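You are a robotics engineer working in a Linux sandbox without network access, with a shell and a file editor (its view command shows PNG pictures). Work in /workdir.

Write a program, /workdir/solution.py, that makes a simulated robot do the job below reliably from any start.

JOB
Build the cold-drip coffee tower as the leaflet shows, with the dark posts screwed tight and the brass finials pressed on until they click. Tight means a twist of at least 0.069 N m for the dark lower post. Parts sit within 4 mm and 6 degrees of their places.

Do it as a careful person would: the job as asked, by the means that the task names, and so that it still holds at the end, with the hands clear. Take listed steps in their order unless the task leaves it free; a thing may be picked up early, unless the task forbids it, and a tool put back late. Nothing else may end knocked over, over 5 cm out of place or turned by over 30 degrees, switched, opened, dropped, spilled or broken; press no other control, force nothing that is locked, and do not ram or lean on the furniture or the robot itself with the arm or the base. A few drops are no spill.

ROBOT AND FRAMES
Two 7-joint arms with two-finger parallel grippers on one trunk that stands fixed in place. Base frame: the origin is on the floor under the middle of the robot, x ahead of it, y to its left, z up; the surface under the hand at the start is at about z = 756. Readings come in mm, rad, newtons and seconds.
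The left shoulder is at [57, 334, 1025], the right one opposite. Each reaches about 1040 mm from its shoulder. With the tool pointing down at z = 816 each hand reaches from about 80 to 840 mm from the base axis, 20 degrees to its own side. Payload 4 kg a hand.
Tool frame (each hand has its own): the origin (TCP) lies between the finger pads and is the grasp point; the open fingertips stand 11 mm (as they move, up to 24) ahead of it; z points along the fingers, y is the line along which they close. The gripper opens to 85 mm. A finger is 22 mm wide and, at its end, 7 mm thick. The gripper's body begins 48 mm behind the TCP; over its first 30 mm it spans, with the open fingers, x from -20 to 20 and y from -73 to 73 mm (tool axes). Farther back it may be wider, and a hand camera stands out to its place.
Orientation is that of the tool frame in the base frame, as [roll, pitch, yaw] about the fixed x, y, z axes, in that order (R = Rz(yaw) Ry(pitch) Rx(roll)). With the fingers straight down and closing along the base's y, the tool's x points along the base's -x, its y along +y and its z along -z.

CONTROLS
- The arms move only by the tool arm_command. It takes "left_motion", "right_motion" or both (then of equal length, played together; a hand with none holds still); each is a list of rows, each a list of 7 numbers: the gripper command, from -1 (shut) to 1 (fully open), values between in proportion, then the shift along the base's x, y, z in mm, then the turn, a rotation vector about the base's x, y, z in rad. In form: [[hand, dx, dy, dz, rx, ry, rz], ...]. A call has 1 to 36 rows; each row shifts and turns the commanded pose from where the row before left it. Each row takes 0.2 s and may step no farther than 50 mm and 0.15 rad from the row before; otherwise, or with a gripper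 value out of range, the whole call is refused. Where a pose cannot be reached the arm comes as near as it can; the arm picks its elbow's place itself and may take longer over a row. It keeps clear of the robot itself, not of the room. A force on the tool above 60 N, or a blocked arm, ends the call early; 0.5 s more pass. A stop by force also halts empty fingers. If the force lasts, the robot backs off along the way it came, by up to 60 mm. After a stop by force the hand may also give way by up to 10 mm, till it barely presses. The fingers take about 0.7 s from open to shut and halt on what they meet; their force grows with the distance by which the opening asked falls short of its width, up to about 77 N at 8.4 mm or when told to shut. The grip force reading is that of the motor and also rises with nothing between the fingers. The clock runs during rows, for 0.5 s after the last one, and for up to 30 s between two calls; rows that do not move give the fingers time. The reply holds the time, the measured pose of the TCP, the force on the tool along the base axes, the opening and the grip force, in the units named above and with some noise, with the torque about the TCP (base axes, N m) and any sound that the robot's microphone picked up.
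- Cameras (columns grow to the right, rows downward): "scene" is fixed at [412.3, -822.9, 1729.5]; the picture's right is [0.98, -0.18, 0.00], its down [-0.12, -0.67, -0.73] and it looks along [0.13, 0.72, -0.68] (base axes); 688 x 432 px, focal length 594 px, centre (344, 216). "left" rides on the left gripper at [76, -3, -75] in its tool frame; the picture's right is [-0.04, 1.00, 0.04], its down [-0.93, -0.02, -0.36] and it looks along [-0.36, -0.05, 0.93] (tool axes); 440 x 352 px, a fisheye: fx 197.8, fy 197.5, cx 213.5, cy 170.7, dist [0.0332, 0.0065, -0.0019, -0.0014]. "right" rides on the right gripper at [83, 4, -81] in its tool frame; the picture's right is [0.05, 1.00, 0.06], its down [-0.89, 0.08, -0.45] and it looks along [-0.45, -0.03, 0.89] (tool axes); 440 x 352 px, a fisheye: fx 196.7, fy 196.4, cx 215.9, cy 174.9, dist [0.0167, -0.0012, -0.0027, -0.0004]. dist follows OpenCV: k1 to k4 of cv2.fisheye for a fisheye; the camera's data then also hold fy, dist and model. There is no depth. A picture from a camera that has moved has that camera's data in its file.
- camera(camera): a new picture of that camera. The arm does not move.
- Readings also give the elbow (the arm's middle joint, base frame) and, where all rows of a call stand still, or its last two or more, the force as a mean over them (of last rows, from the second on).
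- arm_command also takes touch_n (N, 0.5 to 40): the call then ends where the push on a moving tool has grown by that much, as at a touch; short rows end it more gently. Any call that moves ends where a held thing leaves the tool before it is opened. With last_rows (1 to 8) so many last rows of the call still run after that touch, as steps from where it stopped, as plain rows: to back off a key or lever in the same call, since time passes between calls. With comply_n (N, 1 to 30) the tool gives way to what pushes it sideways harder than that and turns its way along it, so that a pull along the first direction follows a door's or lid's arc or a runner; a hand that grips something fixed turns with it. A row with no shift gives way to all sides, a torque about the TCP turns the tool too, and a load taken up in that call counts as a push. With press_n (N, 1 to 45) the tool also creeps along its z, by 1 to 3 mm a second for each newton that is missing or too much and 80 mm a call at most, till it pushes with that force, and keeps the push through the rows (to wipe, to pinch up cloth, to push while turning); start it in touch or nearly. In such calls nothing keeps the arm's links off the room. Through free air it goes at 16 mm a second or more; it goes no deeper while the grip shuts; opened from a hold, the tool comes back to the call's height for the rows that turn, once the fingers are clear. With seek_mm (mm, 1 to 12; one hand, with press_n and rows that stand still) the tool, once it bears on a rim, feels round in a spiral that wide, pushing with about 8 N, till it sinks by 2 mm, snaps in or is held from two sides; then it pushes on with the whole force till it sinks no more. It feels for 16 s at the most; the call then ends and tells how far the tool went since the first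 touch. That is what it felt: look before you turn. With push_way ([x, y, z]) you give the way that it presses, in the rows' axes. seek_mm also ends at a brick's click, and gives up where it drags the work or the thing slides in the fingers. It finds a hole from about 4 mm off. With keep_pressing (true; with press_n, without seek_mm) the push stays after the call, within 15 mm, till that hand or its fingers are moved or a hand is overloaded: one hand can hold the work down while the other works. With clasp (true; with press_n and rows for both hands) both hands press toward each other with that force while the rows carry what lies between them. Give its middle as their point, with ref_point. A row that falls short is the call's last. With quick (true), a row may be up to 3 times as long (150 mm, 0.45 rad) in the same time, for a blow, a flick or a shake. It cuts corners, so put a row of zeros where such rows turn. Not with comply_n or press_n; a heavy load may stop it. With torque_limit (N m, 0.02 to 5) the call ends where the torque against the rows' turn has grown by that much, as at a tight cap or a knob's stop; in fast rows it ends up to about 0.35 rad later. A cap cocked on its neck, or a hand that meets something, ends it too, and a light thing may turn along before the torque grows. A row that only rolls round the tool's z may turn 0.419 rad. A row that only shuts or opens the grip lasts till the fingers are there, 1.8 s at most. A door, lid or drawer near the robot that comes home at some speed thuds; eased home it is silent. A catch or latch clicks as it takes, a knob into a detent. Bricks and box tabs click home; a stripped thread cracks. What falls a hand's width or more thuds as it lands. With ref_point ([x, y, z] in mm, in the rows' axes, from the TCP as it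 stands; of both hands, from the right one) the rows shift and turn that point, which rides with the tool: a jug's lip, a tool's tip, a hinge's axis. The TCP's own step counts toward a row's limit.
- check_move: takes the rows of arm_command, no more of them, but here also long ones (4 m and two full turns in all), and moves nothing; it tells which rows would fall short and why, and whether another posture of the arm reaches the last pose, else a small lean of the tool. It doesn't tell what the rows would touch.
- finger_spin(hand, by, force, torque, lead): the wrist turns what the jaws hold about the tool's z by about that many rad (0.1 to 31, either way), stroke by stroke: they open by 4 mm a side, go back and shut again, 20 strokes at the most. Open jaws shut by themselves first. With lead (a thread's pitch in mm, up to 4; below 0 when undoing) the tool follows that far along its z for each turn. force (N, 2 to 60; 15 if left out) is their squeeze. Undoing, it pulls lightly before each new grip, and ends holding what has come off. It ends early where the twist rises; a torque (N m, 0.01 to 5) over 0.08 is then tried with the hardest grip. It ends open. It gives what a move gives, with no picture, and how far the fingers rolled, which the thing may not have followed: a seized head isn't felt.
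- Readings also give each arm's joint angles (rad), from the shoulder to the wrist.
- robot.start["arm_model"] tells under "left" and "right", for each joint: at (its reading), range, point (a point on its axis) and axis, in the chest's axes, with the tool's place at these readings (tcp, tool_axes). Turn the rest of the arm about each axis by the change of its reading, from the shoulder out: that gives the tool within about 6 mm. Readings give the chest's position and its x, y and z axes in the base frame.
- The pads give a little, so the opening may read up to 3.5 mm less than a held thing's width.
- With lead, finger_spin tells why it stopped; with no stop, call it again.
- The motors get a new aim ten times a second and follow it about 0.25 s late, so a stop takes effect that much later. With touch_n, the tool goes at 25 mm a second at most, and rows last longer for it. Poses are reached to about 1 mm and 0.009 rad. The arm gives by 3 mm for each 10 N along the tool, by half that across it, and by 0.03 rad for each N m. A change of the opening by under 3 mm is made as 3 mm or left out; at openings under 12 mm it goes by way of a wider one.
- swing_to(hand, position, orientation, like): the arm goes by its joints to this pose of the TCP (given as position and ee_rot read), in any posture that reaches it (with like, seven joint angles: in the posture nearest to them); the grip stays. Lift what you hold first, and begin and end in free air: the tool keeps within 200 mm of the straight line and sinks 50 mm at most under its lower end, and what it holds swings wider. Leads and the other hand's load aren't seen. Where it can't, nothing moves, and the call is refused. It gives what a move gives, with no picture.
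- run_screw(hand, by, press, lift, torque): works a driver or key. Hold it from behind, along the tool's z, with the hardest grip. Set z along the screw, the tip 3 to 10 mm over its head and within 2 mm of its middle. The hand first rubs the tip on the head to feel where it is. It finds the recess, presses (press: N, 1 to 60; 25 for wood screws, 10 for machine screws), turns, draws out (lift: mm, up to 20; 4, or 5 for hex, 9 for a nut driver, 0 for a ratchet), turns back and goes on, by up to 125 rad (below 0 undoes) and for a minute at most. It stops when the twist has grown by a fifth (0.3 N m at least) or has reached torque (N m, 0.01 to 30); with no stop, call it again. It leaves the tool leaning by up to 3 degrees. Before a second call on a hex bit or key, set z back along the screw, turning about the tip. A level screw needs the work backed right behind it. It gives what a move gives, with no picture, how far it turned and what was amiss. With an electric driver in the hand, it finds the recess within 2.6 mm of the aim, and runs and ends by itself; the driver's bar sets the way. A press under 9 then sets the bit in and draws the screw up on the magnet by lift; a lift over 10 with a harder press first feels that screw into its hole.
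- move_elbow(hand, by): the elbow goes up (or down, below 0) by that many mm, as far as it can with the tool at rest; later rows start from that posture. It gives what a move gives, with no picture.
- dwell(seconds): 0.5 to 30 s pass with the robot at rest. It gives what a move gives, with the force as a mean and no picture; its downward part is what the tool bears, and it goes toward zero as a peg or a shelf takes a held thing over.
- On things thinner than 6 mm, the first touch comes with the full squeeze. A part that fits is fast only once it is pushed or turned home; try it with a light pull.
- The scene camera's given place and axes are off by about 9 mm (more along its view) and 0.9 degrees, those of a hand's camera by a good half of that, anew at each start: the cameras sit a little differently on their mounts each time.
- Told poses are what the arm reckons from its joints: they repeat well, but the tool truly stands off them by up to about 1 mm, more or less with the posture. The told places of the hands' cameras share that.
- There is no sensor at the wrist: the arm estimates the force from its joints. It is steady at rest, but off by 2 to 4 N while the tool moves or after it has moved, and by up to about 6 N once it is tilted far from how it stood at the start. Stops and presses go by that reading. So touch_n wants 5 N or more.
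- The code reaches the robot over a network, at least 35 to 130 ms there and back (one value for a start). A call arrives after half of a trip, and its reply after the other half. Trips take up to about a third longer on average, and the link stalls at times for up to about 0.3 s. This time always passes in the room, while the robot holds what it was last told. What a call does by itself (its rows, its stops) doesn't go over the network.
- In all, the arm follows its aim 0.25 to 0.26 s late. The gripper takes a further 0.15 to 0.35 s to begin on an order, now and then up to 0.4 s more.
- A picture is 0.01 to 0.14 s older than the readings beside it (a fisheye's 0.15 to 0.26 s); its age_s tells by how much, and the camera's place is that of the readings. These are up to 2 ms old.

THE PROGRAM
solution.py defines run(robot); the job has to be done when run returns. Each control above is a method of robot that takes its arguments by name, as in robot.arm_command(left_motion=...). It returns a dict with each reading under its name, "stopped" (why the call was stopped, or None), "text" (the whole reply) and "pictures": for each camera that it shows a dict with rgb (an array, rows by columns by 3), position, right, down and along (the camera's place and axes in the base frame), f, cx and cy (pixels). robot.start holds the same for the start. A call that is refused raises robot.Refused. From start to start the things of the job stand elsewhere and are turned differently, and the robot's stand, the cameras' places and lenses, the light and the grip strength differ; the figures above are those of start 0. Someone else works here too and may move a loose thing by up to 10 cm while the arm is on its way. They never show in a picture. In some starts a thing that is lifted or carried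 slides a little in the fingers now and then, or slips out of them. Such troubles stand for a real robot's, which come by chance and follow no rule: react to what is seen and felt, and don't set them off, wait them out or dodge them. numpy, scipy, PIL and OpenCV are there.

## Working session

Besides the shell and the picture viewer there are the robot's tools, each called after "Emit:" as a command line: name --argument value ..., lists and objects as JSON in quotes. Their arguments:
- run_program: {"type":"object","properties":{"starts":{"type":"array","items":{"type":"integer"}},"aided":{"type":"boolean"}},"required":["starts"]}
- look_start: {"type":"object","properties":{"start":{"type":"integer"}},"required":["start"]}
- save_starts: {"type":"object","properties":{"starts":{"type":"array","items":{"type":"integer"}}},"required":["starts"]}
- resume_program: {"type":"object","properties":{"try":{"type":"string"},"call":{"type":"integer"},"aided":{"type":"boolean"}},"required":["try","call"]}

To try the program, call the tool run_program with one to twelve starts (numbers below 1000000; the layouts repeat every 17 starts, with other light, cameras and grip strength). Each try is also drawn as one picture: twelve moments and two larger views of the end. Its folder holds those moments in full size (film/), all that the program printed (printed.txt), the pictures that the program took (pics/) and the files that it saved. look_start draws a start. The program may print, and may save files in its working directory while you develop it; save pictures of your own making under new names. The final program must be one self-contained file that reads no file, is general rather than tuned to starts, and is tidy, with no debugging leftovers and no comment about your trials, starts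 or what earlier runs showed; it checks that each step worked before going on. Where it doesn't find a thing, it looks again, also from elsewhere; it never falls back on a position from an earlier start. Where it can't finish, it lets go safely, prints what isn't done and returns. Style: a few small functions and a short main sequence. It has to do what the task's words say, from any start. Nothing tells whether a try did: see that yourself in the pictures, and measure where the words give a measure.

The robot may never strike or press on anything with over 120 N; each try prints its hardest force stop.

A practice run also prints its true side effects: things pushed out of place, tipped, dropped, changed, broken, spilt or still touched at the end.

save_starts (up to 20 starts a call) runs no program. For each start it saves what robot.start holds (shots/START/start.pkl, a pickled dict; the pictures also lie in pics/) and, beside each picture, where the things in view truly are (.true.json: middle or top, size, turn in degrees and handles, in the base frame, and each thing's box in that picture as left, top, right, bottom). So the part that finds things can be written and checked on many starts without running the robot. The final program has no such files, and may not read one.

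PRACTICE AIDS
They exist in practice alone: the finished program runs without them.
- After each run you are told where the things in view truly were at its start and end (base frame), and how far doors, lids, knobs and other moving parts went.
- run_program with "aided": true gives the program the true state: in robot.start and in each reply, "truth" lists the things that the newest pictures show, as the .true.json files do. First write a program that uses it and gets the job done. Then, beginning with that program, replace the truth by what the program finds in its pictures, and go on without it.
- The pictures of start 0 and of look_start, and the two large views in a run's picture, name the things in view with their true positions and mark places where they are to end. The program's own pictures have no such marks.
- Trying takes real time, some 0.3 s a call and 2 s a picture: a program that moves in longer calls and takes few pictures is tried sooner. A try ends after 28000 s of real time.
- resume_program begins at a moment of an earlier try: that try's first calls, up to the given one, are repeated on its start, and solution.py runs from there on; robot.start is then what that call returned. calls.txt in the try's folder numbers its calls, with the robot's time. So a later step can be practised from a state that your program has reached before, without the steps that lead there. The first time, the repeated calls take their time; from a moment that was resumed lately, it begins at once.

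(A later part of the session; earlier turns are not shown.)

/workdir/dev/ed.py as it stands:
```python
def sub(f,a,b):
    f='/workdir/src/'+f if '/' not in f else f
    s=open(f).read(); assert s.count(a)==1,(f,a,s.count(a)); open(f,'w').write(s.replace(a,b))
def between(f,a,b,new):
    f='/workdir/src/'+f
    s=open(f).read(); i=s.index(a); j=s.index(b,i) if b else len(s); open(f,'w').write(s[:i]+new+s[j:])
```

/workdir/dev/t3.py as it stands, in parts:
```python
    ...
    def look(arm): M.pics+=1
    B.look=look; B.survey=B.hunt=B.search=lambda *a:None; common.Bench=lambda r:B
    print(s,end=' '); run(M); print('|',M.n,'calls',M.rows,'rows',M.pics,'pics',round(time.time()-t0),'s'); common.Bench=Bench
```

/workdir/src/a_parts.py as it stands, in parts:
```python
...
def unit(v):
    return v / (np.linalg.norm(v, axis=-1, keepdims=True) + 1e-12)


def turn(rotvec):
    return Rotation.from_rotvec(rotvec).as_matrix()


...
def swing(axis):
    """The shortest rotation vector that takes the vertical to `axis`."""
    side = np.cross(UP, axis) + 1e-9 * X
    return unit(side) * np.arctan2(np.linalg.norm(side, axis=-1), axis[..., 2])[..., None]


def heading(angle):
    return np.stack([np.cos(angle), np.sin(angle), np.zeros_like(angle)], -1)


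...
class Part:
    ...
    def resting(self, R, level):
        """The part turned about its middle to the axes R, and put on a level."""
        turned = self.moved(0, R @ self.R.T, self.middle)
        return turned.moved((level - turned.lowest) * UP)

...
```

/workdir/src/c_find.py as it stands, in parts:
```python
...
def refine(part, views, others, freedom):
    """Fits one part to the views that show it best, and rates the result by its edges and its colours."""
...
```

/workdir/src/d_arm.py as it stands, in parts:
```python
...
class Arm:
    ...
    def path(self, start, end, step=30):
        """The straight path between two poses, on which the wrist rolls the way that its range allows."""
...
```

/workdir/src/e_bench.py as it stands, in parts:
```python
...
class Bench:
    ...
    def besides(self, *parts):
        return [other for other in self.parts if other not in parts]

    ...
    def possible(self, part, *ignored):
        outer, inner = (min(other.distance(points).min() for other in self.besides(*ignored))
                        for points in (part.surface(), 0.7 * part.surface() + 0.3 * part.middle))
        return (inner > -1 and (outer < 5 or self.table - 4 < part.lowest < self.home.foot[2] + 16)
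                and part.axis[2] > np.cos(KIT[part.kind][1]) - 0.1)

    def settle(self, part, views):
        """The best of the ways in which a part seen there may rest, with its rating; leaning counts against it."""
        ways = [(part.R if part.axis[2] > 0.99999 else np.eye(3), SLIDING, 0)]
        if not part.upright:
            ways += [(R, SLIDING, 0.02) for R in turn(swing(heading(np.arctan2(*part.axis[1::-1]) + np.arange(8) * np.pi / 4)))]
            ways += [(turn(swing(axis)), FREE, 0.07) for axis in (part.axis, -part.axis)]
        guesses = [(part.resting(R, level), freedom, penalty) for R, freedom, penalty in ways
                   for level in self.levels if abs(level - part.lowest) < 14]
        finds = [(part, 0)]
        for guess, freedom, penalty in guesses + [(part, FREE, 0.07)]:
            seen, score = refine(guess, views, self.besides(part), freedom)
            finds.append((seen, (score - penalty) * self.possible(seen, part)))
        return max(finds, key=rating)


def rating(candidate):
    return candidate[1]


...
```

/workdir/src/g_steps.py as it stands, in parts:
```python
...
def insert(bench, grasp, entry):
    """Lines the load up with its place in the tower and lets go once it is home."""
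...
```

View /workdir/dev/a.png

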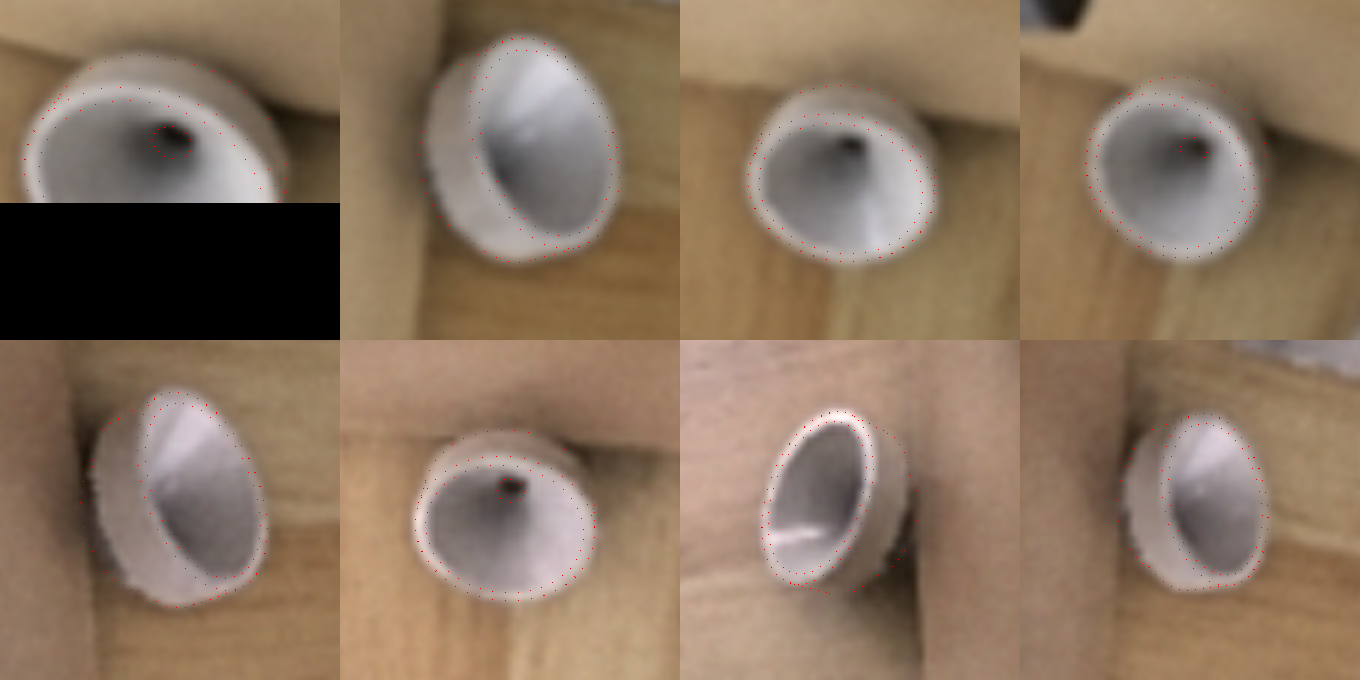

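```bash
cd /workdir && cat > /tmp/e.py <<'E'
import sys; sys.path.insert(0,'/workdir/dev')
from ed import *
between('e_bench.py','    def settle(','def rating','''    def settle(self, part, views):
        """The best of the ways in which a part seen there may rest, with its rating; leaning counts against it."""
        round_about = heading(np.arctan2(*part.axis[1::-1]) + np.arange(8) * np.pi / 4)
        leaning = [part.axis, -part.axis, *unit(UP + 0.37 * round_about)]
        levels = [level for level in self.levels if abs(level - part.lowest) < 14] or [part.lowest]
        finds = [(part, 0)]
        for axes, freedom, penalty in (([UP], SLIDING, 0), (round_about, SLIDING, 0.02), (leaning, FREE, 0.04 + 1.5 / part.bulk)):
            for axis, level in itertools.product(axes, levels):
                if not part.upright or axis[2] > 0.5 or part.kind == "finial":
                    seen, score = refine(part.resting(turn(swing(axis)), level), views, self.besides(part), freedom)
                    finds.append((seen, (score - penalty) * self.possible(seen, part)))
            if part.upright and max(map(rating, finds)) > 0.57:
                break
        return max(finds, key=rating)


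''')
sub('/workdir/dev/t3.py','B.look=look;','B.look=look; B.settle=lambda p,v:(p,.6);')
E
python /tmp/e.py; (python dev/t2.py 5 8 11 > /tmp/1.txt 2>&1; python dev/t3.py 5 8 >> /tmp/1.txt 2>&1) & (python dev/t2.py 9 14 16; python dev/t3.py 16) > /tmp/2.txt 2>&1; wait; cat /tmp/1.txt /tmp/2.txt | cut -c1-420 | uniq | head -50
```

```text
  found funnel [ 669.49 -214.6   768.67] 22.77 0.62 
  found finial [ 313.8  -158.66  762.29] 0.0 0.46 
5 17 -11.5 dark post - t0 | lid 3.1,-1.1 t0 | finial - t0 | funnel 2.5,-1.7 t23 59
  found chamber [ 823.26 -202.77  801.99] 46.3 0.53 
  found pale post [ 570.04 -323.33  834.87] 0.0 0.49 
  found finial [ 789.6  -425.27  770.83] 90.0 0.4 
8 17 -11.3 dark post - t0 | chamber 1.5,0.0 t46 | finial - t90 74
  found finial [ 305.22 -513.33  771.43] 0.0 0.48 
11 17 -11.8 dark post - t0 | finial - t0 45
5 dark:r0/0.1 dark:l15/0.3 dark:l15/0.3 cara:l0/0.3 funn:r15/2.1 shel:l0/0.3 cham:r0/0.1 filt:r0/1.8 pale:l0/0.2 pale:r15/0.3 pale:l15/0.3 shel:l0/0.5 fini:l0/2.2 fini:r0/2.4 fini:l30/3.1 glob:l15/0.3 lid:r15/1.0 | 341 calls 4077 rows 174 pics 25 s
8 dark:r0/0.1 dark:r15/0.2 dark:r15/0.3 cara:r0/0.4 funn:r0/0.9 shel:l12/0.7 cham:r75/1.3 filt:r15/2.1 pale:r15/0.2 pale:r15/0.3 pale:r30/0.4 shel:r24/1.1 ('SETBACK', Setback('no hand can get at it'))
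('SETBACK', Setback('no hand can get at it'))
Not done: finial, finial, finial, globe, lid. Stopped at the first of these: no hand can get at it.
| 282 calls 3135 rows 162 pics 32 s
  found chamber [838.14 -64.48 800.71] 41.09 0.54 
9 17 -11.2 dark post - t0 | finial - t0 | chamber 0.5,0.3 t41 44
  found funnel [ 730.07 -227.2   766.98] 21.78 0.56 
14 17 -12.6 dark post - t0 | finial - t0 | funnel 1.2,0.0 t22 40
  found finial [ 338.31 -327.75  765.14] 90.0 0.55 
16 17 -12.4 dark post - t0 | finial - t0 | finial 0.7,-0.1 t90 44
16 dark:r0/0.1 dark:r0/0.2 dark:r15/0.3 cara:r0/0.3 funn:r0/0.8 shel:l0/0.4 cham:r0/0.2 filt:r0/1.6 pale:r0/0.1 pale:r15/0.2 pale:r15/0.2 shel:r0/0.5 ('SETBACK', Setback('no hand can get at it'))
('SETBACK', Setback('no hand can get at it'))
Not done: finial, finial, finial, globe, lid. Stopped at the first of these: no hand can get at it.
| 282 calls 3110 rows 162 pics 32 s
```

```bash
cd /workdir && wc src/*.py && cat src/a_parts.py && cat src/b_view.py
```

```text
  251  1613 11134 src/a_parts.py
  140   821  7074 src/b_view.py
  178  1359  9727 src/c_find.py
  141   805  7055 src/d_arm.py
  251  1657 13648 src/e_bench.py
  105   817  5754 src/f_work.py
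  334  1711 14668 src/g_steps.py
 1400  8783 69060 total
"""Builds the cold-drip coffee tower.

Every part is a solid of revolution. Parts are found by fitting their outlines to pictures from the
hand cameras, which are first calibrated against each other's views. Lengths are in mm, angles in rad.
"""
import copy
import functools
import itertools
import re
from contextlib import suppress
from dataclasses import dataclass, replace

import cv2
import numpy as np
from scipy.linalg import block_diag
from scipy.optimize import least_squares
from scipy.spatial.transform import Rotation

X, Y, UP = np.eye(3)


def unit(v):
    return v / (np.linalg.norm(v, axis=-1, keepdims=True) + 1e-12)


def turn(rotvec):
    return Rotation.from_rotvec(rotvec).as_matrix()


def rotvec(R):
    return Rotation.from_matrix(R).as_rotvec()


def swing(axis):
    """The shortest rotation vector that takes the vertical to `axis`."""
    side = np.cross(UP, axis) + 1e-9 * X
    return unit(side) * np.arctan2(np.linalg.norm(side, axis=-1), axis[..., 2])[..., None]


def heading(angle):
    return np.stack([np.cos(angle), np.sin(angle), np.zeros_like(angle)], -1)


def grid(*ranges):
    return np.stack(np.meshgrid(*ranges, indexing="ij"), -1).reshape(-1, len(ranges)).astype(float)


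# ---------------------------------------------------------------- the parts

BRASS, DARK, PALE, GLASS, WHITE, BLACK = range(6)

# Sections from the foot up, at the kit's nominal size: bottom, top, bottom radius, top radius, material.
SECTIONS = {
    "base": [(4, 18.5, 84.2, 84.9, DARK), (18.5, 20.5, 84.9, 82.9, DARK)],
    "stud": [(1, 11.7, 2.8, 2.8, BRASS)],
    "dark post": [(0, 20.6, 8.1, 8.1, BRASS), (20.6, 106, 8.1, 8.1, DARK), (106, 142.5, 3.4, 3.4, BRASS)],
    "pale post": [(0, 108, 8.3, 8.3, PALE), (108, 126.3, 3.4, 3.4, BRASS)],
    "shelf": [(0, 9.2, 77.1, 77.4, DARK)],
    "carafe": [(0, 3.5, 30.5, 33.5, GLASS), (3.5, 45.5, 33.5, 33.6, GLASS), (45.5, 61.5, 33.6, 22, GLASS),
               (61.5, 77.2, 22, 22.2, GLASS)],
    "funnel": [(0, 10.4, 17.5, 18, WHITE), (10.4, 24.8, 25.2, 25.6, WHITE)],
    "chamber": [(0, 3, 17.5, 20.2, GLASS), (3, 18, 20.2, 20.2, GLASS), (18, 70, 27, 27, GLASS),
                (70, 80, 27.6, 27.6, BRASS)],
    "filter": [(0, 5.3, 15, 16.2, WHITE), (5.3, 78, 1.9, 1.9, WHITE), (78, 91.3, 6, 6, BLACK)],
    "finial": [(0, 14.3, 9.5, 9.5, BRASS), (14.3, 19.5, 9.5, 7, BRASS), (19.5, 23.2, 7, 1, BRASS)],
    "globe": [(0, 3.5, 16.5, 19.5, GLASS), (3.5, 15, 19.5, 19.5, GLASS), (15, 24, 26.6, 34.3, GLASS),
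              (24, 35, 34.3, 40.2, GLASS), (35, 52, 40.2, 40.5, GLASS), (52, 62, 40.5, 35.5, GLASS),
              (62, 73, 35.5, 25, GLASS), (73, 89.2, 25, 25.5, GLASS)],
    "lid": [(0, 7, 21, 21.5, DARK), (7, 12.3, 26.3, 26.2, DARK), (12.3, 27.5, 7.8, 7.8, BRASS)],
}
CORNERS = 62.2 * heading(np.arange(3) * 2 * np.pi / 3)

# Rings, rims and holes on a part's faces: x, y, z, radius, half the ring's thickness,
# and the sine of the least elevation from which it shows (below zero: from underneath).
MARKS = {
    "base": [(0, 0, 24.2, 37.3, -2.2, 0.2), (0, 0, 24.2, 37.3, 2.2, 0.2)],
    "shelf": [(0, 0, 7.4, 21.4, 0, 0.2)] + [(x, y, 8.5, 4.5, 0, 0.3) for x, y, _ in CORNERS],
    "funnel": [(0, 0, 24.8, 25.5, 0, 0.2), (0, 0, 4, 4.2, 0, 0.82)],
    "finial": [(0, 0, 0, 4, 0, -0.35)],
}


@dataclass(eq=False)
class Part:
    kind: str
    foot: np.ndarray
    R: np.ndarray
    scale: float

    @property
    def axis(self):
        return self.R[:, 2]

    @property
    def sections(self):
        return np.array(SECTIONS[self.kind]) * ([self.scale] * 4 + [1])

    @property
    def height(self):
        return SECTIONS[self.kind][-1][1] * self.scale

    @property
    def radius(self):
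        return self.sections[:, 2:4].max()

    @property
    def bulk(self):
        """Radius of a sphere about the middle that holds the part."""
        return np.hypot(self.radius, self.height / 2)

    @property
    def middle(self):
        return self.foot + self.axis * self.height / 2

    @property
    def lowest(self):
        s = self.sections
        return self.foot[2] + (s[:, :2] * self.axis[2] - s[:, 2:4] * np.hypot(*self.axis[:2])).min()

    @property
    def highest(self):
        s = self.sections
        return self.foot[2] + (s[:, :2] * self.axis[2] + s[:, 2:4] * np.hypot(*self.axis[:2])).max()

    @property
    def upright(self):
        return self.axis[2] > 0.998

    def surface(self):
        """Points spread over the part's sides."""
        rings = [(z0 + t * (z1 - z0), r0 + t * (r1 - r0)) for z0, z1, r0, r1, _ in SECTIONS[self.kind]
                 for t in np.linspace(0, 1, 2 + int((z1 - z0) / 15))]
        return self.at(np.vstack([z * UP + r * heading(np.linspace(0, 2 * np.pi, 5 + int(r / 3))[1:]) for z, r in rings]))

    def at(self, point):
        """Where a point of the nominal part is."""
        return self.foot + np.asarray(point) * self.scale @ self.R.T

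    def moved(self, shift, R=np.eye(3), about=np.zeros(3)):
        return replace(self, foot=about + shift + R @ (self.foot - about), R=R @ self.R)

    def resting(self, R, level):
        """The part turned about its middle to the axes R, and put on a level."""
        turned = self.moved(0, R @ self.R.T, self.middle)
        return turned.moved((level - turned.lowest) * UP)

    def shift_to(self, other):
        """How far the part's surface moves at the most on going to another pose."""
        return np.linalg.norm(other.surface() - self.surface(), axis=1).max()

    def distance(self, points):
        """Distance of points from the part's outside; below zero within it."""
        q = (points - self.foot) @ self.R
        rho, z = np.hypot(q[..., 0], q[..., 1])[..., None], q[..., 2:]
        z0, z1, r0, r1, _ = self.sections.T
        side = (rho - r0 - (r1 - r0) * np.clip((z - z0) / (z1 - z0), 0, 1)) * (z1 - z0) / np.hypot(z1 - z0, r1 - r0)
        end = np.maximum(z0 - z, z - z1)
        return (np.hypot(side.clip(0), end.clip(0)) + np.maximum(side, end).clip(None, 0)).min(-1)

    def material_seen(self, eye, points, before=False):
        """The material that the rays from `eye` through (or only up to) `points` meet first; -1 for none."""
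        e, d = (eye - self.foot) @ self.R, unit(points - eye) @ self.R
        z0, z1, r0, r1, material = self.sections.T
        dx, dy, dz = d[..., :1], d[..., 1:2], d[..., 2:] + 1e-9
        slope, flat = (r1 - r0) / (z1 - z0), dx * dx + dy * dy + 1e-12
        nearest = -(e[0] * dx + e[1] * dy) / flat
        miss = np.hypot(e[0] + nearest * dx, e[1] + nearest * dy)
        deepest = nearest + slope * dz * miss / np.sqrt(flat * np.maximum(flat - (slope * dz) ** 2, 1e-12))
        t0, t1 = (z0 - e[2]) / dz, (z1 - e[2]) / dz
        end = np.linalg.norm(points - eye, axis=-1, keepdims=True) - 3 if before else np.inf
        first, last = np.minimum(t0, t1).clip(0), np.maximum(t0, t1).clip(None, end)
        t = np.clip(deepest, first, last)
        hit = (np.hypot(e[0] + t * dx, e[1] + t * dy) < r0 + slope * (e[2] + t * dz - z0)) & (first < last)
        return np.where(hit.any(-1), material[np.where(hit, t0 + t1, np.inf).argmin(-1)], -1).astype(int)

    def outline(self, eye):
        """Points on the edges that show from `eye`, and the directions across these edges."""
        e = (eye - self.foot) @ self.R
        sections = self.sections
        curves = [circle(e, 0, 0, z, r) for z, r in np.unique(sections[:, [0, 2, 1, 3]].reshape(-1, 2), axis=0)]
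        for z0, z1, r0, r1, _ in sections:
            cos = (r0 + (r1 - r0) * (e[2] - z0) / (z1 - z0)) / (np.hypot(e[0], e[1]) + 1e-9)
            for sign in (-1, 1) if abs(cos) < 1 else ():
                out = heading(np.arctan2(e[1], e[0]) + sign * np.arccos(cos))
                start, along = r0 * out + z0 * UP, (r1 - r0) * out + (z1 - z0) * UP
                across = np.cross(along, unit(start - e))
                n = 1 + int(np.linalg.norm(across) / 2.5)
                curves.append((start + np.outer(np.arange(0.5, n) / n, along), np.tile(unit(across), (n, 1))))
        count = sum(len(points) for points, _ in curves)
        curves += [circle(e, *np.multiply(mark, self.scale))
                   for *mark, least in MARKS.get(self.kind, []) if unit(e - mark[:3])[2] / least > 1]
        points, across = (np.vstack(rows) @ self.R.T for rows in zip(*curves))
        points += self.foot
        one, other = self.material_seen(eye, np.array([points + 0.2 * across, points - 0.2 * across]))
        shows = (one != other) | (np.arange(len(points)) >= count)
        return points[shows], across[shows]


def circle(eye, x, y, z, radius, thickness=0):
    """Points on the edge of a level ring as seen from `eye`, and the directions across that edge."""
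    angles = np.linspace(0, 2 * np.pi, int(8 * np.sqrt(radius)), endpoint=False)
    points = [x, y, z] + radius * heading(angles)
    across = unit(np.cross(heading(angles + np.pi / 2), points - eye))
    return points + thickness * across, across


def studs(base):
    return [Part("stud", base.at(corner + 21 * UP), base.R, base.scale) for corner in CORNERS]


class Box:
    """An obstacle that spans from `low` to `high` in the axes `R` at `origin`."""

    def __init__(self, origin, R, low, high):
        self.middle, self.R, self.half = origin + R @ np.add(low, high) / 2, R, np.subtract(high, low) / 2
        self.bulk = np.linalg.norm(self.half)

    def distance(self, points):
        return np.linalg.norm((abs((points - self.middle) @ self.R) - self.half).clip(0), axis=-1)


# ---------------------------------------------------------------- the hand's shape

def fingertip(opening):
    """How far the fingertips stand ahead of the TCP."""
    return np.sqrt(57 ** 2 - (opening / 2 - 5.5) ** 2) - 32.5


def balls(start, end, half_width, radius):
    """A strip of spheres (x, y, z, radius) from one (y, z) to another in the tool frame."""
    steps = np.linspace(start, end, 1 + int(np.ceil(np.linalg.norm(np.subtract(end, start)) / (1.3 * radius))))
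    xs = np.linspace(radius - half_width, half_width - radius, 1 + int(np.ceil(1.5 * (half_width / radius - 1))))
    return [(x, y, z, radius) for x in xs for y, z in steps]


def hand_spheres(opening, lens):
    """Spheres that fill the gripper, its camera at `lens` and the wrist, in the tool frame."""
    y, tip = opening / 2, fingertip(opening)
    knuckle = (min(62, 53 + opening / 5), -66 - opening / 4.5)
    finger = np.array(balls((y + 3.5, tip - 3), (y + 3.5, tip - 8), 11.5, 3.5)
                      + balls((y + 7, tip - 13), (y + 7, tip - 36), 11.5, 7)
                      + balls((y + 7, tip - 45), (y + 24, tip - 51), 14, 7)
                      + balls((y + 24, tip - 51), knuckle, 14, 8)
                      + balls((y + 7, tip - 47), (13, -75), 20, 7)
                      + balls((0, -64), (26, -78), 21, 16))
    rest = ([(0, 0, z, 42) for z in range(-135, -310, -34)]
            + [(-45, y, z, 16) for y in (-7, 7) for z in (-95, -112)]
            + [(62, y, -161, 23) for y in (-28, 0, 28)]
            + [(lens[0] + 7, lens[1], lens[2] - 17, 26)])
    return np.vstack([finger, finger * [1, -1, 1, 1], rest])


# ---------------------------------------------------------------- pictures

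class View:
    """A picture from a hand camera. `error` is that camera's mounting error: a shift and a turn in its own axes."""

    def __init__(self, picture, tool, opening, error):
        self.picture, self.tool, self.opening = picture, tool, opening
        told = np.array([picture["right"], picture["down"], picture["along"]]).T
        self.told = np.array(picture["position"], float), Rotation.from_matrix(told).as_matrix()
        self.smooth = cv2.GaussianBlur(picture["rgb"].astype(np.float32), (0, 0), 0.6) + 12
        self.likeness = None
        self.correct(error)

    def camera(self, error):
        eye, R = self.told
        return eye + R @ error[:3], R @ turn(error[3:])

    def correct(self, error):
        self.error, (self.eye, self.R) = error, self.camera(error)
        self.open = np.zeros(self.smooth.shape[:2], np.float32)
        cv2.circle(self.open, (round(self.picture["cx"]), round(self.picture["cy"])), 213, 1, -1)
        spheres = hand_spheres(self.opening, np.zeros(3))
        spheres = spheres[spheres[:, 3] < 20]
        centres = self.tool[0] + spheres[:, :3] @ self.tool[1].T
        sizes = 260 * spheres[:, 3] / np.linalg.norm(centres - self.eye, axis=1) + 4
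        for (u, v), size in zip(self.project(centres), sizes):
            cv2.circle(self.open, (round(u), round(v)), round(size), 0, -1)

    def classify(self, board):
        """Rates each pixel's likeness to each material; points on the board give the light's colour."""
        tone = np.log(self.smooth) @ OPPONENT
        seen = sample(tone, self.project(board[self.shows(board)]))
        seen = seen if len(seen) > 20 else tone[self.open > 0]
        tone -= np.median(seen[seen[:, 0] >= np.percentile(seen[:, 0], 40)], 0)
        odds = []
        for mean, trend, spread in COLOURS:
            root = np.linalg.cholesky(np.outer(trend, trend) + np.diag(spread) ** 2)
            off = (((tone - mean) @ np.linalg.inv(root).T) ** 2).sum(-1)
            odds.append((1 + off / 8) ** -5.5 / np.linalg.det(root))
        self.likeness = np.dstack(np.sqrt(odds[:BLACK + 1] / np.max(odds, 0)) * self.open).astype(np.float32)

    def shows(self, points, others=()):
        """Which points lie in the picture, hidden neither by the hand nor by other parts."""
        visible = sample(self.open, self.project(points)) > 0.99
        for other in others if len(points) else ():
            sight = unit(points - self.eye)
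            if np.linalg.norm(np.cross(sight, other.middle - self.eye), axis=1).min() < other.bulk:
                hidden = other.material_seen(self.eye, points, before=True)
                visible &= hidden < 0
        return visible

    def stretch(self, angle):
        return np.polyval([*self.picture["dist"][::-1], 1], angle * angle)

    def project(self, points):
        q, p = (points - self.eye) @ self.R, self.picture
        off = np.hypot(q[..., 0], q[..., 1]) + 1e-9
        angle = np.minimum(np.arctan2(off, q[..., 2]), 1.6)
        return q[..., :2] * (angle * self.stretch(angle) / off)[..., None] * [p["f"], p["fy"]] + [p["cx"], p["cy"]]

    def rays(self, pixels):
        """Directions through pixels, in the camera's axes."""
        p = self.picture
        q = (pixels - [p["cx"], p["cy"]]) / [p["f"], p["fy"]]
        angle = off = np.linalg.norm(q, axis=-1, keepdims=True)
        for _ in range(8):
            angle = off / self.stretch(angle)
        return np.concatenate([unit(q) * np.sin(angle), np.cos(angle)], -1)


# Turns log RGB into lightness, redness and yellowness.
OPPONENT = np.array([[1 / 3, 1, 0.5], [1 / 3, -1, 0.5], [1 / 3, 0, -1]], np.float32)

# Mean, main trend and spread of each material's colour beside the board's; then board, table and all else.
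COLOURS = [
    ((-0.48, 0.11, 0.48), (-0.24, 0.06, 0.20), (0.22, 0.05, 0.05)),
    ((-0.77, 0.10, -0.02), (-0.14, 0.04, 0.08), (0.18, 0.035, 0.04)),
    ((-0.38, 0.09, 0.16), (-0.25, 0.035, 0.08), (0.22, 0.025, 0.04)),
    ((0.05, -0.15, -0.22), (-0.05, 0.03, 0.05), (0.14, 0.025, 0.04)),
    ((0.10, -0.11, -0.27), (-0.15, 0.03, 0.06), (0.23, 0.02, 0.04)),
    ((-0.80, -0.08, -0.25), (-0.12, 0.04, 0.09), (0.25, 0.025, 0.05)),
    ((-0.05, 0.00, 0.01), (-0.10, 0.018, 0.035), (0.15, 0.016, 0.025)),
    ((0.12, -0.01, -0.04), (-0.11, 0.03, 0.11), (0.18, 0.05, 0.05)),
    ((-0.30, 0.00, 0.00), (0.00, 0.00, 0.00), (1.00, 0.40, 0.60)),
]


def sample(image, pixels):
    flat = pixels.reshape(-1, 2).astype(np.float32)
    padded = np.pad(flat, ((0, 256 - len(flat) % 256), (0, 0))).reshape(-1, 256, 2)
    values = cv2.remap(image, padded, None, cv2.INTER_LINEAR).reshape(-1, *image.shape[2:])
    return values[:len(flat)].reshape(pixels.shape[:-1] + image.shape[2:])


def features(view):
    grey = cv2.cvtColor(view.picture["rgb"], cv2.COLOR_RGB2GRAY)
    sift = cv2.SIFT_create(contrastThreshold=0.01, enable_precise_upscale=True)
    keys, patterns = sift.detectAndCompute(grey, view.open.astype(np.uint8))
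    return view.rays(np.array([k.pt for k in keys])), np.sqrt(patterns / patterns.sum(1, keepdims=True))


def mismatch(pair, error):
    """By how many pixels the matched rays of two views miss each other."""
    (eye_a, Ra), (eye_b, Rb) = pair[0].camera(error), pair[1].camera(error)
    a, b, baseline = pair[2] @ Ra.T, pair[3] @ Rb.T, unit(eye_b - eye_a)
    na, nb = np.cross(baseline, a), np.cross(baseline, b)
    return pair[0].picture["f"] * (na * b).sum(1) / np.sqrt((na * na + nb * nb).sum(1))


def calibrate(views):
    """The mounting error with which the views of one camera agree best, and their matched rays."""
    error, pairs = np.zeros(6), []
    for (one, (rays_a, a)), (other, (rays_b, b)) in itertools.combinations([(v, features(v)) for v in views], 2):
        if np.linalg.norm(one.eye - other.eye) > 30:
            found = [m for m, second in cv2.BFMatcher().knnMatch(a, b, k=2) if m.distance < 0.82 * second.distance]
            a, b = rays_a[[m.queryIdx for m in found]], rays_b[[m.trainIdx for m in found]]
            likely = abs(mismatch((one, other, a, b), error)) < 15
            pairs.append((one, other, a[likely], b[likely]))
    for tolerance in (4, 1.2, 0.4):
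        error = least_squares(lambda e: np.concatenate([mismatch(pair, e) for pair in pairs]), error,
                              loss="cauchy", f_scale=tolerance, x_scale=[1, 1, 1, 0.003, 0.003, 0.003]).x
    for view in views:
        view.correct(error)
    return error, pairs



def triangulate(pairs):
    """The points in which matched rays meet."""
    points = []
    for pair in pairs:
        one, other = pair[:2]
        a, b = pair[2] @ one.R.T, pair[3] @ other.R.T
        normal = np.cross(a, b)
        parallax = np.linalg.norm(normal, axis=1) + 1e-9
        depth = (np.cross(other.eye - one.eye, b) * normal).sum(1) / parallax ** 2
        good = (abs(mismatch(pair, one.error)) < 0.7) & (parallax > 0.15) & (depth > 100)
        points.append(one.eye + depth[good, None] * a[good])
    return np.vstack(points)
```

```bash
cd /workdir && cat src/c_find.py
```

```text
# ---------------------------------------------------------------- fitting and finding

def edges(view, group, others, reach):
    """Looks for the picture's edges within `reach` pixels of a group's outline.

    Gives the outline points, their pixel shift for each mm, the edges' offsets and how surely each is an edge.
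    """
    outlines = []
    for part in group:
        points, across = part.outline(view.eye)
        visible = view.shows(points, [other for other in (*group, *others) if other is not part])
        outlines.append((points[visible], across[visible]))
    points, across = map(np.vstack, zip(*outlines))
    pixels = view.project(points)
    slopes = view.project(points[:, None] + np.eye(3)) - pixels[:, None]
    along = unit(np.einsum("ni,nij->nj", np.cross(across, points - view.eye), slopes))
    normal = along[:, ::-1] * [1, -1]
    offsets = np.arange(-round(2 * reach) - 2, round(2 * reach) + 3) / 2
    line = pixels[:, None] + offsets[:, None] * normal[:, None]
    one, other = (sample(view.smooth, line + side * along[:, None]) @ OPPONENT for side in (-0.8, 0.8))
    weight = [1, 1.5, 1.3] / ((one + other)[..., :1].mean(1, keepdims=True) / 2 + 10)
    strength = np.linalg.norm(((one + other)[:, 2:] - (one + other)[:, :-2]) / 2 * weight, axis=-1)
    askew = np.linalg.norm((one - other)[:, 1:-1] / 1.6 * weight, axis=-1)
    before, here, after = strength[:, :-2], strength[:, 1:-1], strength[:, 2:]
    peaks = here * (here >= before) * (here >= after)
    best = np.arange(len(points)), (np.sqrt(peaks) * np.exp(-0.7 * (offsets[2:-2] / reach) ** 2)).argmax(1)
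    fine = 0.25 * (before - after)[best] / ((before + after - 2 * here)[best] - 1e-9)
    sure = peaks[best] ** 2 / (peaks[best] ** 2 + 4 * askew[:, 1:-1][best] ** 2 + 0.035 ** 2)
    return points, np.einsum("nij,nj->ni", slopes, normal), offsets[2:-2][best[1]] + fine.clip(-0.3, 0.3), sure


# How far a fit may go: shifts along x, y and z, turns about them, and the change of size.
FREE = (20, 20, 20, 0.5, 0.5, 0.5, 1e-6)
SLIDING = (20, 20, 0.05, 1e-5, 1e-5, 0.5, 1e-6)
SIZING = (20, 20, 20, 1e-5, 1e-5, 0.5, 0.05)
NUDGED = (2, 2, 0.05, 1e-5, 1e-5, 0.003, 1e-6)
SEATED = (5, 5, 5, 0.1, 0.1, 1e-5, 1e-6)
HELD = (3, 0.3, 5, 0.003, 0.1, 0.02, 1e-6)  # in the tool's axes


def fit(group, views, others, freedom, reach=3, axes=np.eye(3), trust=0):
    """Moves a group of parts as one until its outline lies on the views' edges.

    Also gives the share of the outline that does, which tends to `trust` where little of it shows.
    """
    stiffness = block_diag(axes, axes, 1) / freedom
    total, prior = np.zeros(7), stiffness @ stiffness.T
    while True:
        centre, matrix, vector, supported, counted = group[0].middle, prior.copy(), -prior @ total, 0.3 * trust, 0.3
        for view in views:
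            points, slope, offset, sure = edges(view, group, others, max(reach, 1.5))
            rows = np.c_[slope, np.cross(points - centre, slope), (slope * (points - centre)).sum(1)]
            weight = sure / (1 + (offset / (0.6 * max(reach, 1.5))) ** 2) ** 2 * 200 / (len(points) + 50)
            matrix += rows.T * weight @ rows
            vector += rows.T * weight @ offset
            supported += (sure / (1 + (offset / 1.1) ** 4)).sum() / (len(points) + 30)
            counted += len(points) / (len(points) + 30)
        step = np.linalg.solve(matrix, vector) * 1.3
        total += step
        group = [part.moved(step[:3] + step[6] * (part.foot - centre), turn(step[3:6]), centre) for part in group]
        group = [replace(part, scale=part.scale * (1 + step[6])) for part in group]
        reach *= 0.9 if np.linalg.norm(step[:3]) > 0.7 else 0.75
        if reach < 1:
            return group, supported / counted


@functools.cache
def probes(kind):
    """Points in and round a nominal part, the material that each tests for, and what its presence counts."""
    found = []
    sections = SECTIONS[kind]
    sizes = [np.sqrt((z1 - z0 + r0) * r0) for z0, z1, r0, _, _ in sections]
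    for (z0, z1, r0, r1, material), size in zip(sections, sizes):
        n = int(np.ceil(16 * size / sum(sizes)))
        beside = 1.1 * max(s[2] for s in sections if s[4] == material) + 7
        for t in np.arange(0.5, n) / n:
            out, height, r = heading(1.2 * len(found)), (z0 + t * (z1 - z0)) * UP, r0 + t * (r1 - r0)
            found += [(*(height + max(r - 5, 0) * out), material, 1), (*(height - beside * out), material, -0.6)]
    found = np.array(found)
    return found[:, :3], found[:, 3].astype(int), found[:, 4] * 2 / len(found)


def likeness(views, points):
    """How much the points look like each material, as a mean over the views, near ones counting more."""
    total, weights = 0, 0.15
    for view in views:
        pixels, weight = view.project(points), 1 / (1 + (((points - view.eye) / 350) ** 2).sum(-1) ** 2)
        total = total + weight[..., None] * sample(view.likeness, pixels)
        weights = weights + weight * sample(view.open, pixels)
    return (total / weights[..., None]).astype(np.float32)


def nearest_views(views, point, count=7):
    showing = [view for view in views if view.shows(point + grid([-15, 15], [-15, 15], [0])).any()]
    return sorted(showing, key=lambda view: np.linalg.norm(view.eye - point))[:count]


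def with_best_turn(part, views):
    """A base or shelf turned so that its three corners lie on the studs or holes."""
    angles = np.radians(np.arange(0, 360, 2))
    height = 27 if part.kind == "base" else 8
    ring = [part.at(r * heading(angles) + height * UP) for r in (62, 51, 72)]
    if part.kind == "base":
        signal = likeness(views, ring[0])[:, BRASS]
    else:
        signal = 0
        for view in views:
            on, inner, outer = (np.log(sample(view.smooth, view.project(r)).mean(-1) + 1) for r in ring)
            signal = signal + view.shows(ring[0]) * np.minimum(abs(on - inner), abs(on - outer)).clip(0, 0.4)
    signal = signal.reshape(3, -1).sum(0)
    best = angles[(signal + 0.7 * (np.roll(signal, 1) + np.roll(signal, -1))).argmax()]
    return replace(part, R=part.R @ turn(best * UP))


class Space:
    """A box over the table, cut into cells whose colours are known from the views."""
    CELL = 4

    def __init__(self, views, low, high):
        self.views, self.low = views, np.array(low)
        xs, ys, zs = (np.arange(a, b, self.CELL) for a, b in zip(low, high))
        self.cells = np.array([likeness(views, grid(xs, ys, [z])).T.reshape(-1, len(xs), len(ys)) for z in zs])

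    def matches(self, part):
        """The shifts over the table at which the part's colours agree best with the cells, and how well."""
        points, materials, counts = probes(part.kind)
        cells = np.round((part.at(points) - [*part.middle[:2], self.low[2]]) / self.CELL).astype(int)
        agreement = sum(np.float32(count) * np.roll(self.cells[np.clip(k, 0, len(self.cells) - 1), material], (-i, -j), (0, 1))
                        for (i, j, k), material, count in zip(cells, materials, counts))
        i, j = np.nonzero((agreement > 0.1) & (agreement == cv2.dilate(agreement, np.ones((5, 5)))))
        return (self.low + self.CELL * np.c_[i, j, i] - part.middle) * [1, 1, 0], agreement[i, j]

    def guesses(self, kind, scale, levels, axes, known):
        """Likely poses of a part that rests on one of the levels with one of the axes, the best first."""
        found = []
        for level, R in itertools.product(levels, turn(swing(axes))):
            part = Part(kind, np.zeros(3), R, scale).resting(R, level)
            shifts, scores = self.matches(part)
            found.append((part.middle + shifts, np.tile(part.axis, (len(scores), 1)), scores))
        middles, axes, scores = map(np.concatenate, zip(*found))
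        for other in known:
            scores[other.distance(middles) < 3] = 0
        while scores.any():
            k = scores.argmax()
            yield Part(kind, middles[k] - axes[k] * part.height / 2, turn(swing(axes[k])), scale)
            apart, askew = (np.linalg.norm(rows - rows[k], axis=1) for rows in (middles, axes))
            scores[apart < 10 + part.radius] *= 0.93
            scores[apart + askew * part.bulk < 7 + 0.3 * part.radius] = 0


def refine(part, views, others, freedom):
    """Fits one part to the views that show it best, and rates the result by its edges and its colours."""
    views = nearest_views(views, part.middle)
    if not views:
        return part, 0
    (part,), support = fit([part], views, others, freedom, 3 + part.radius / 15)
    if part.kind in ("base", "shelf"):
        part = with_best_turn(part, views)
        (part, *_), support = fit([part] + (studs(part) if part.kind == "base" else []), views, others, freedom, 2.5)
    points, materials, counts = probes(part.kind)
    colour = likeness(views, part.at(points))[np.arange(len(points)), materials] @ counts
    return part, support * np.clip(colour / 0.3, 0, 1)


def leaflet_box(points):
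    """The leaflet and the room behind it, from points of which most lie on its face."""
    a, b, c = points[np.random.default_rng(0).integers(len(points), size=(3, 600))]
    near = abs(((points - a[:, None]) * unit(np.cross(b - a, c - a))[:, None]).sum(-1)) < 4
    near[np.linalg.norm(np.cross(b - a, c - a), axis=1) < 500] = False
    points = points[near[near.sum(1).argmax()]]
    middle = points.mean(0)
    normal = np.linalg.svd(points - middle, full_matrices=False)[2][2]
    normal *= np.sign(normal[2])
    along = unit(np.cross(UP, normal))
    R = np.array([along, np.cross(normal, along), normal]).T
    low, high = np.percentile((points - middle) @ R, [0.3, 99.7], axis=0) * [1, 1, 0]
    return Box(middle, R, low - [35, 150, 150], high + [35, 50, 0])
```

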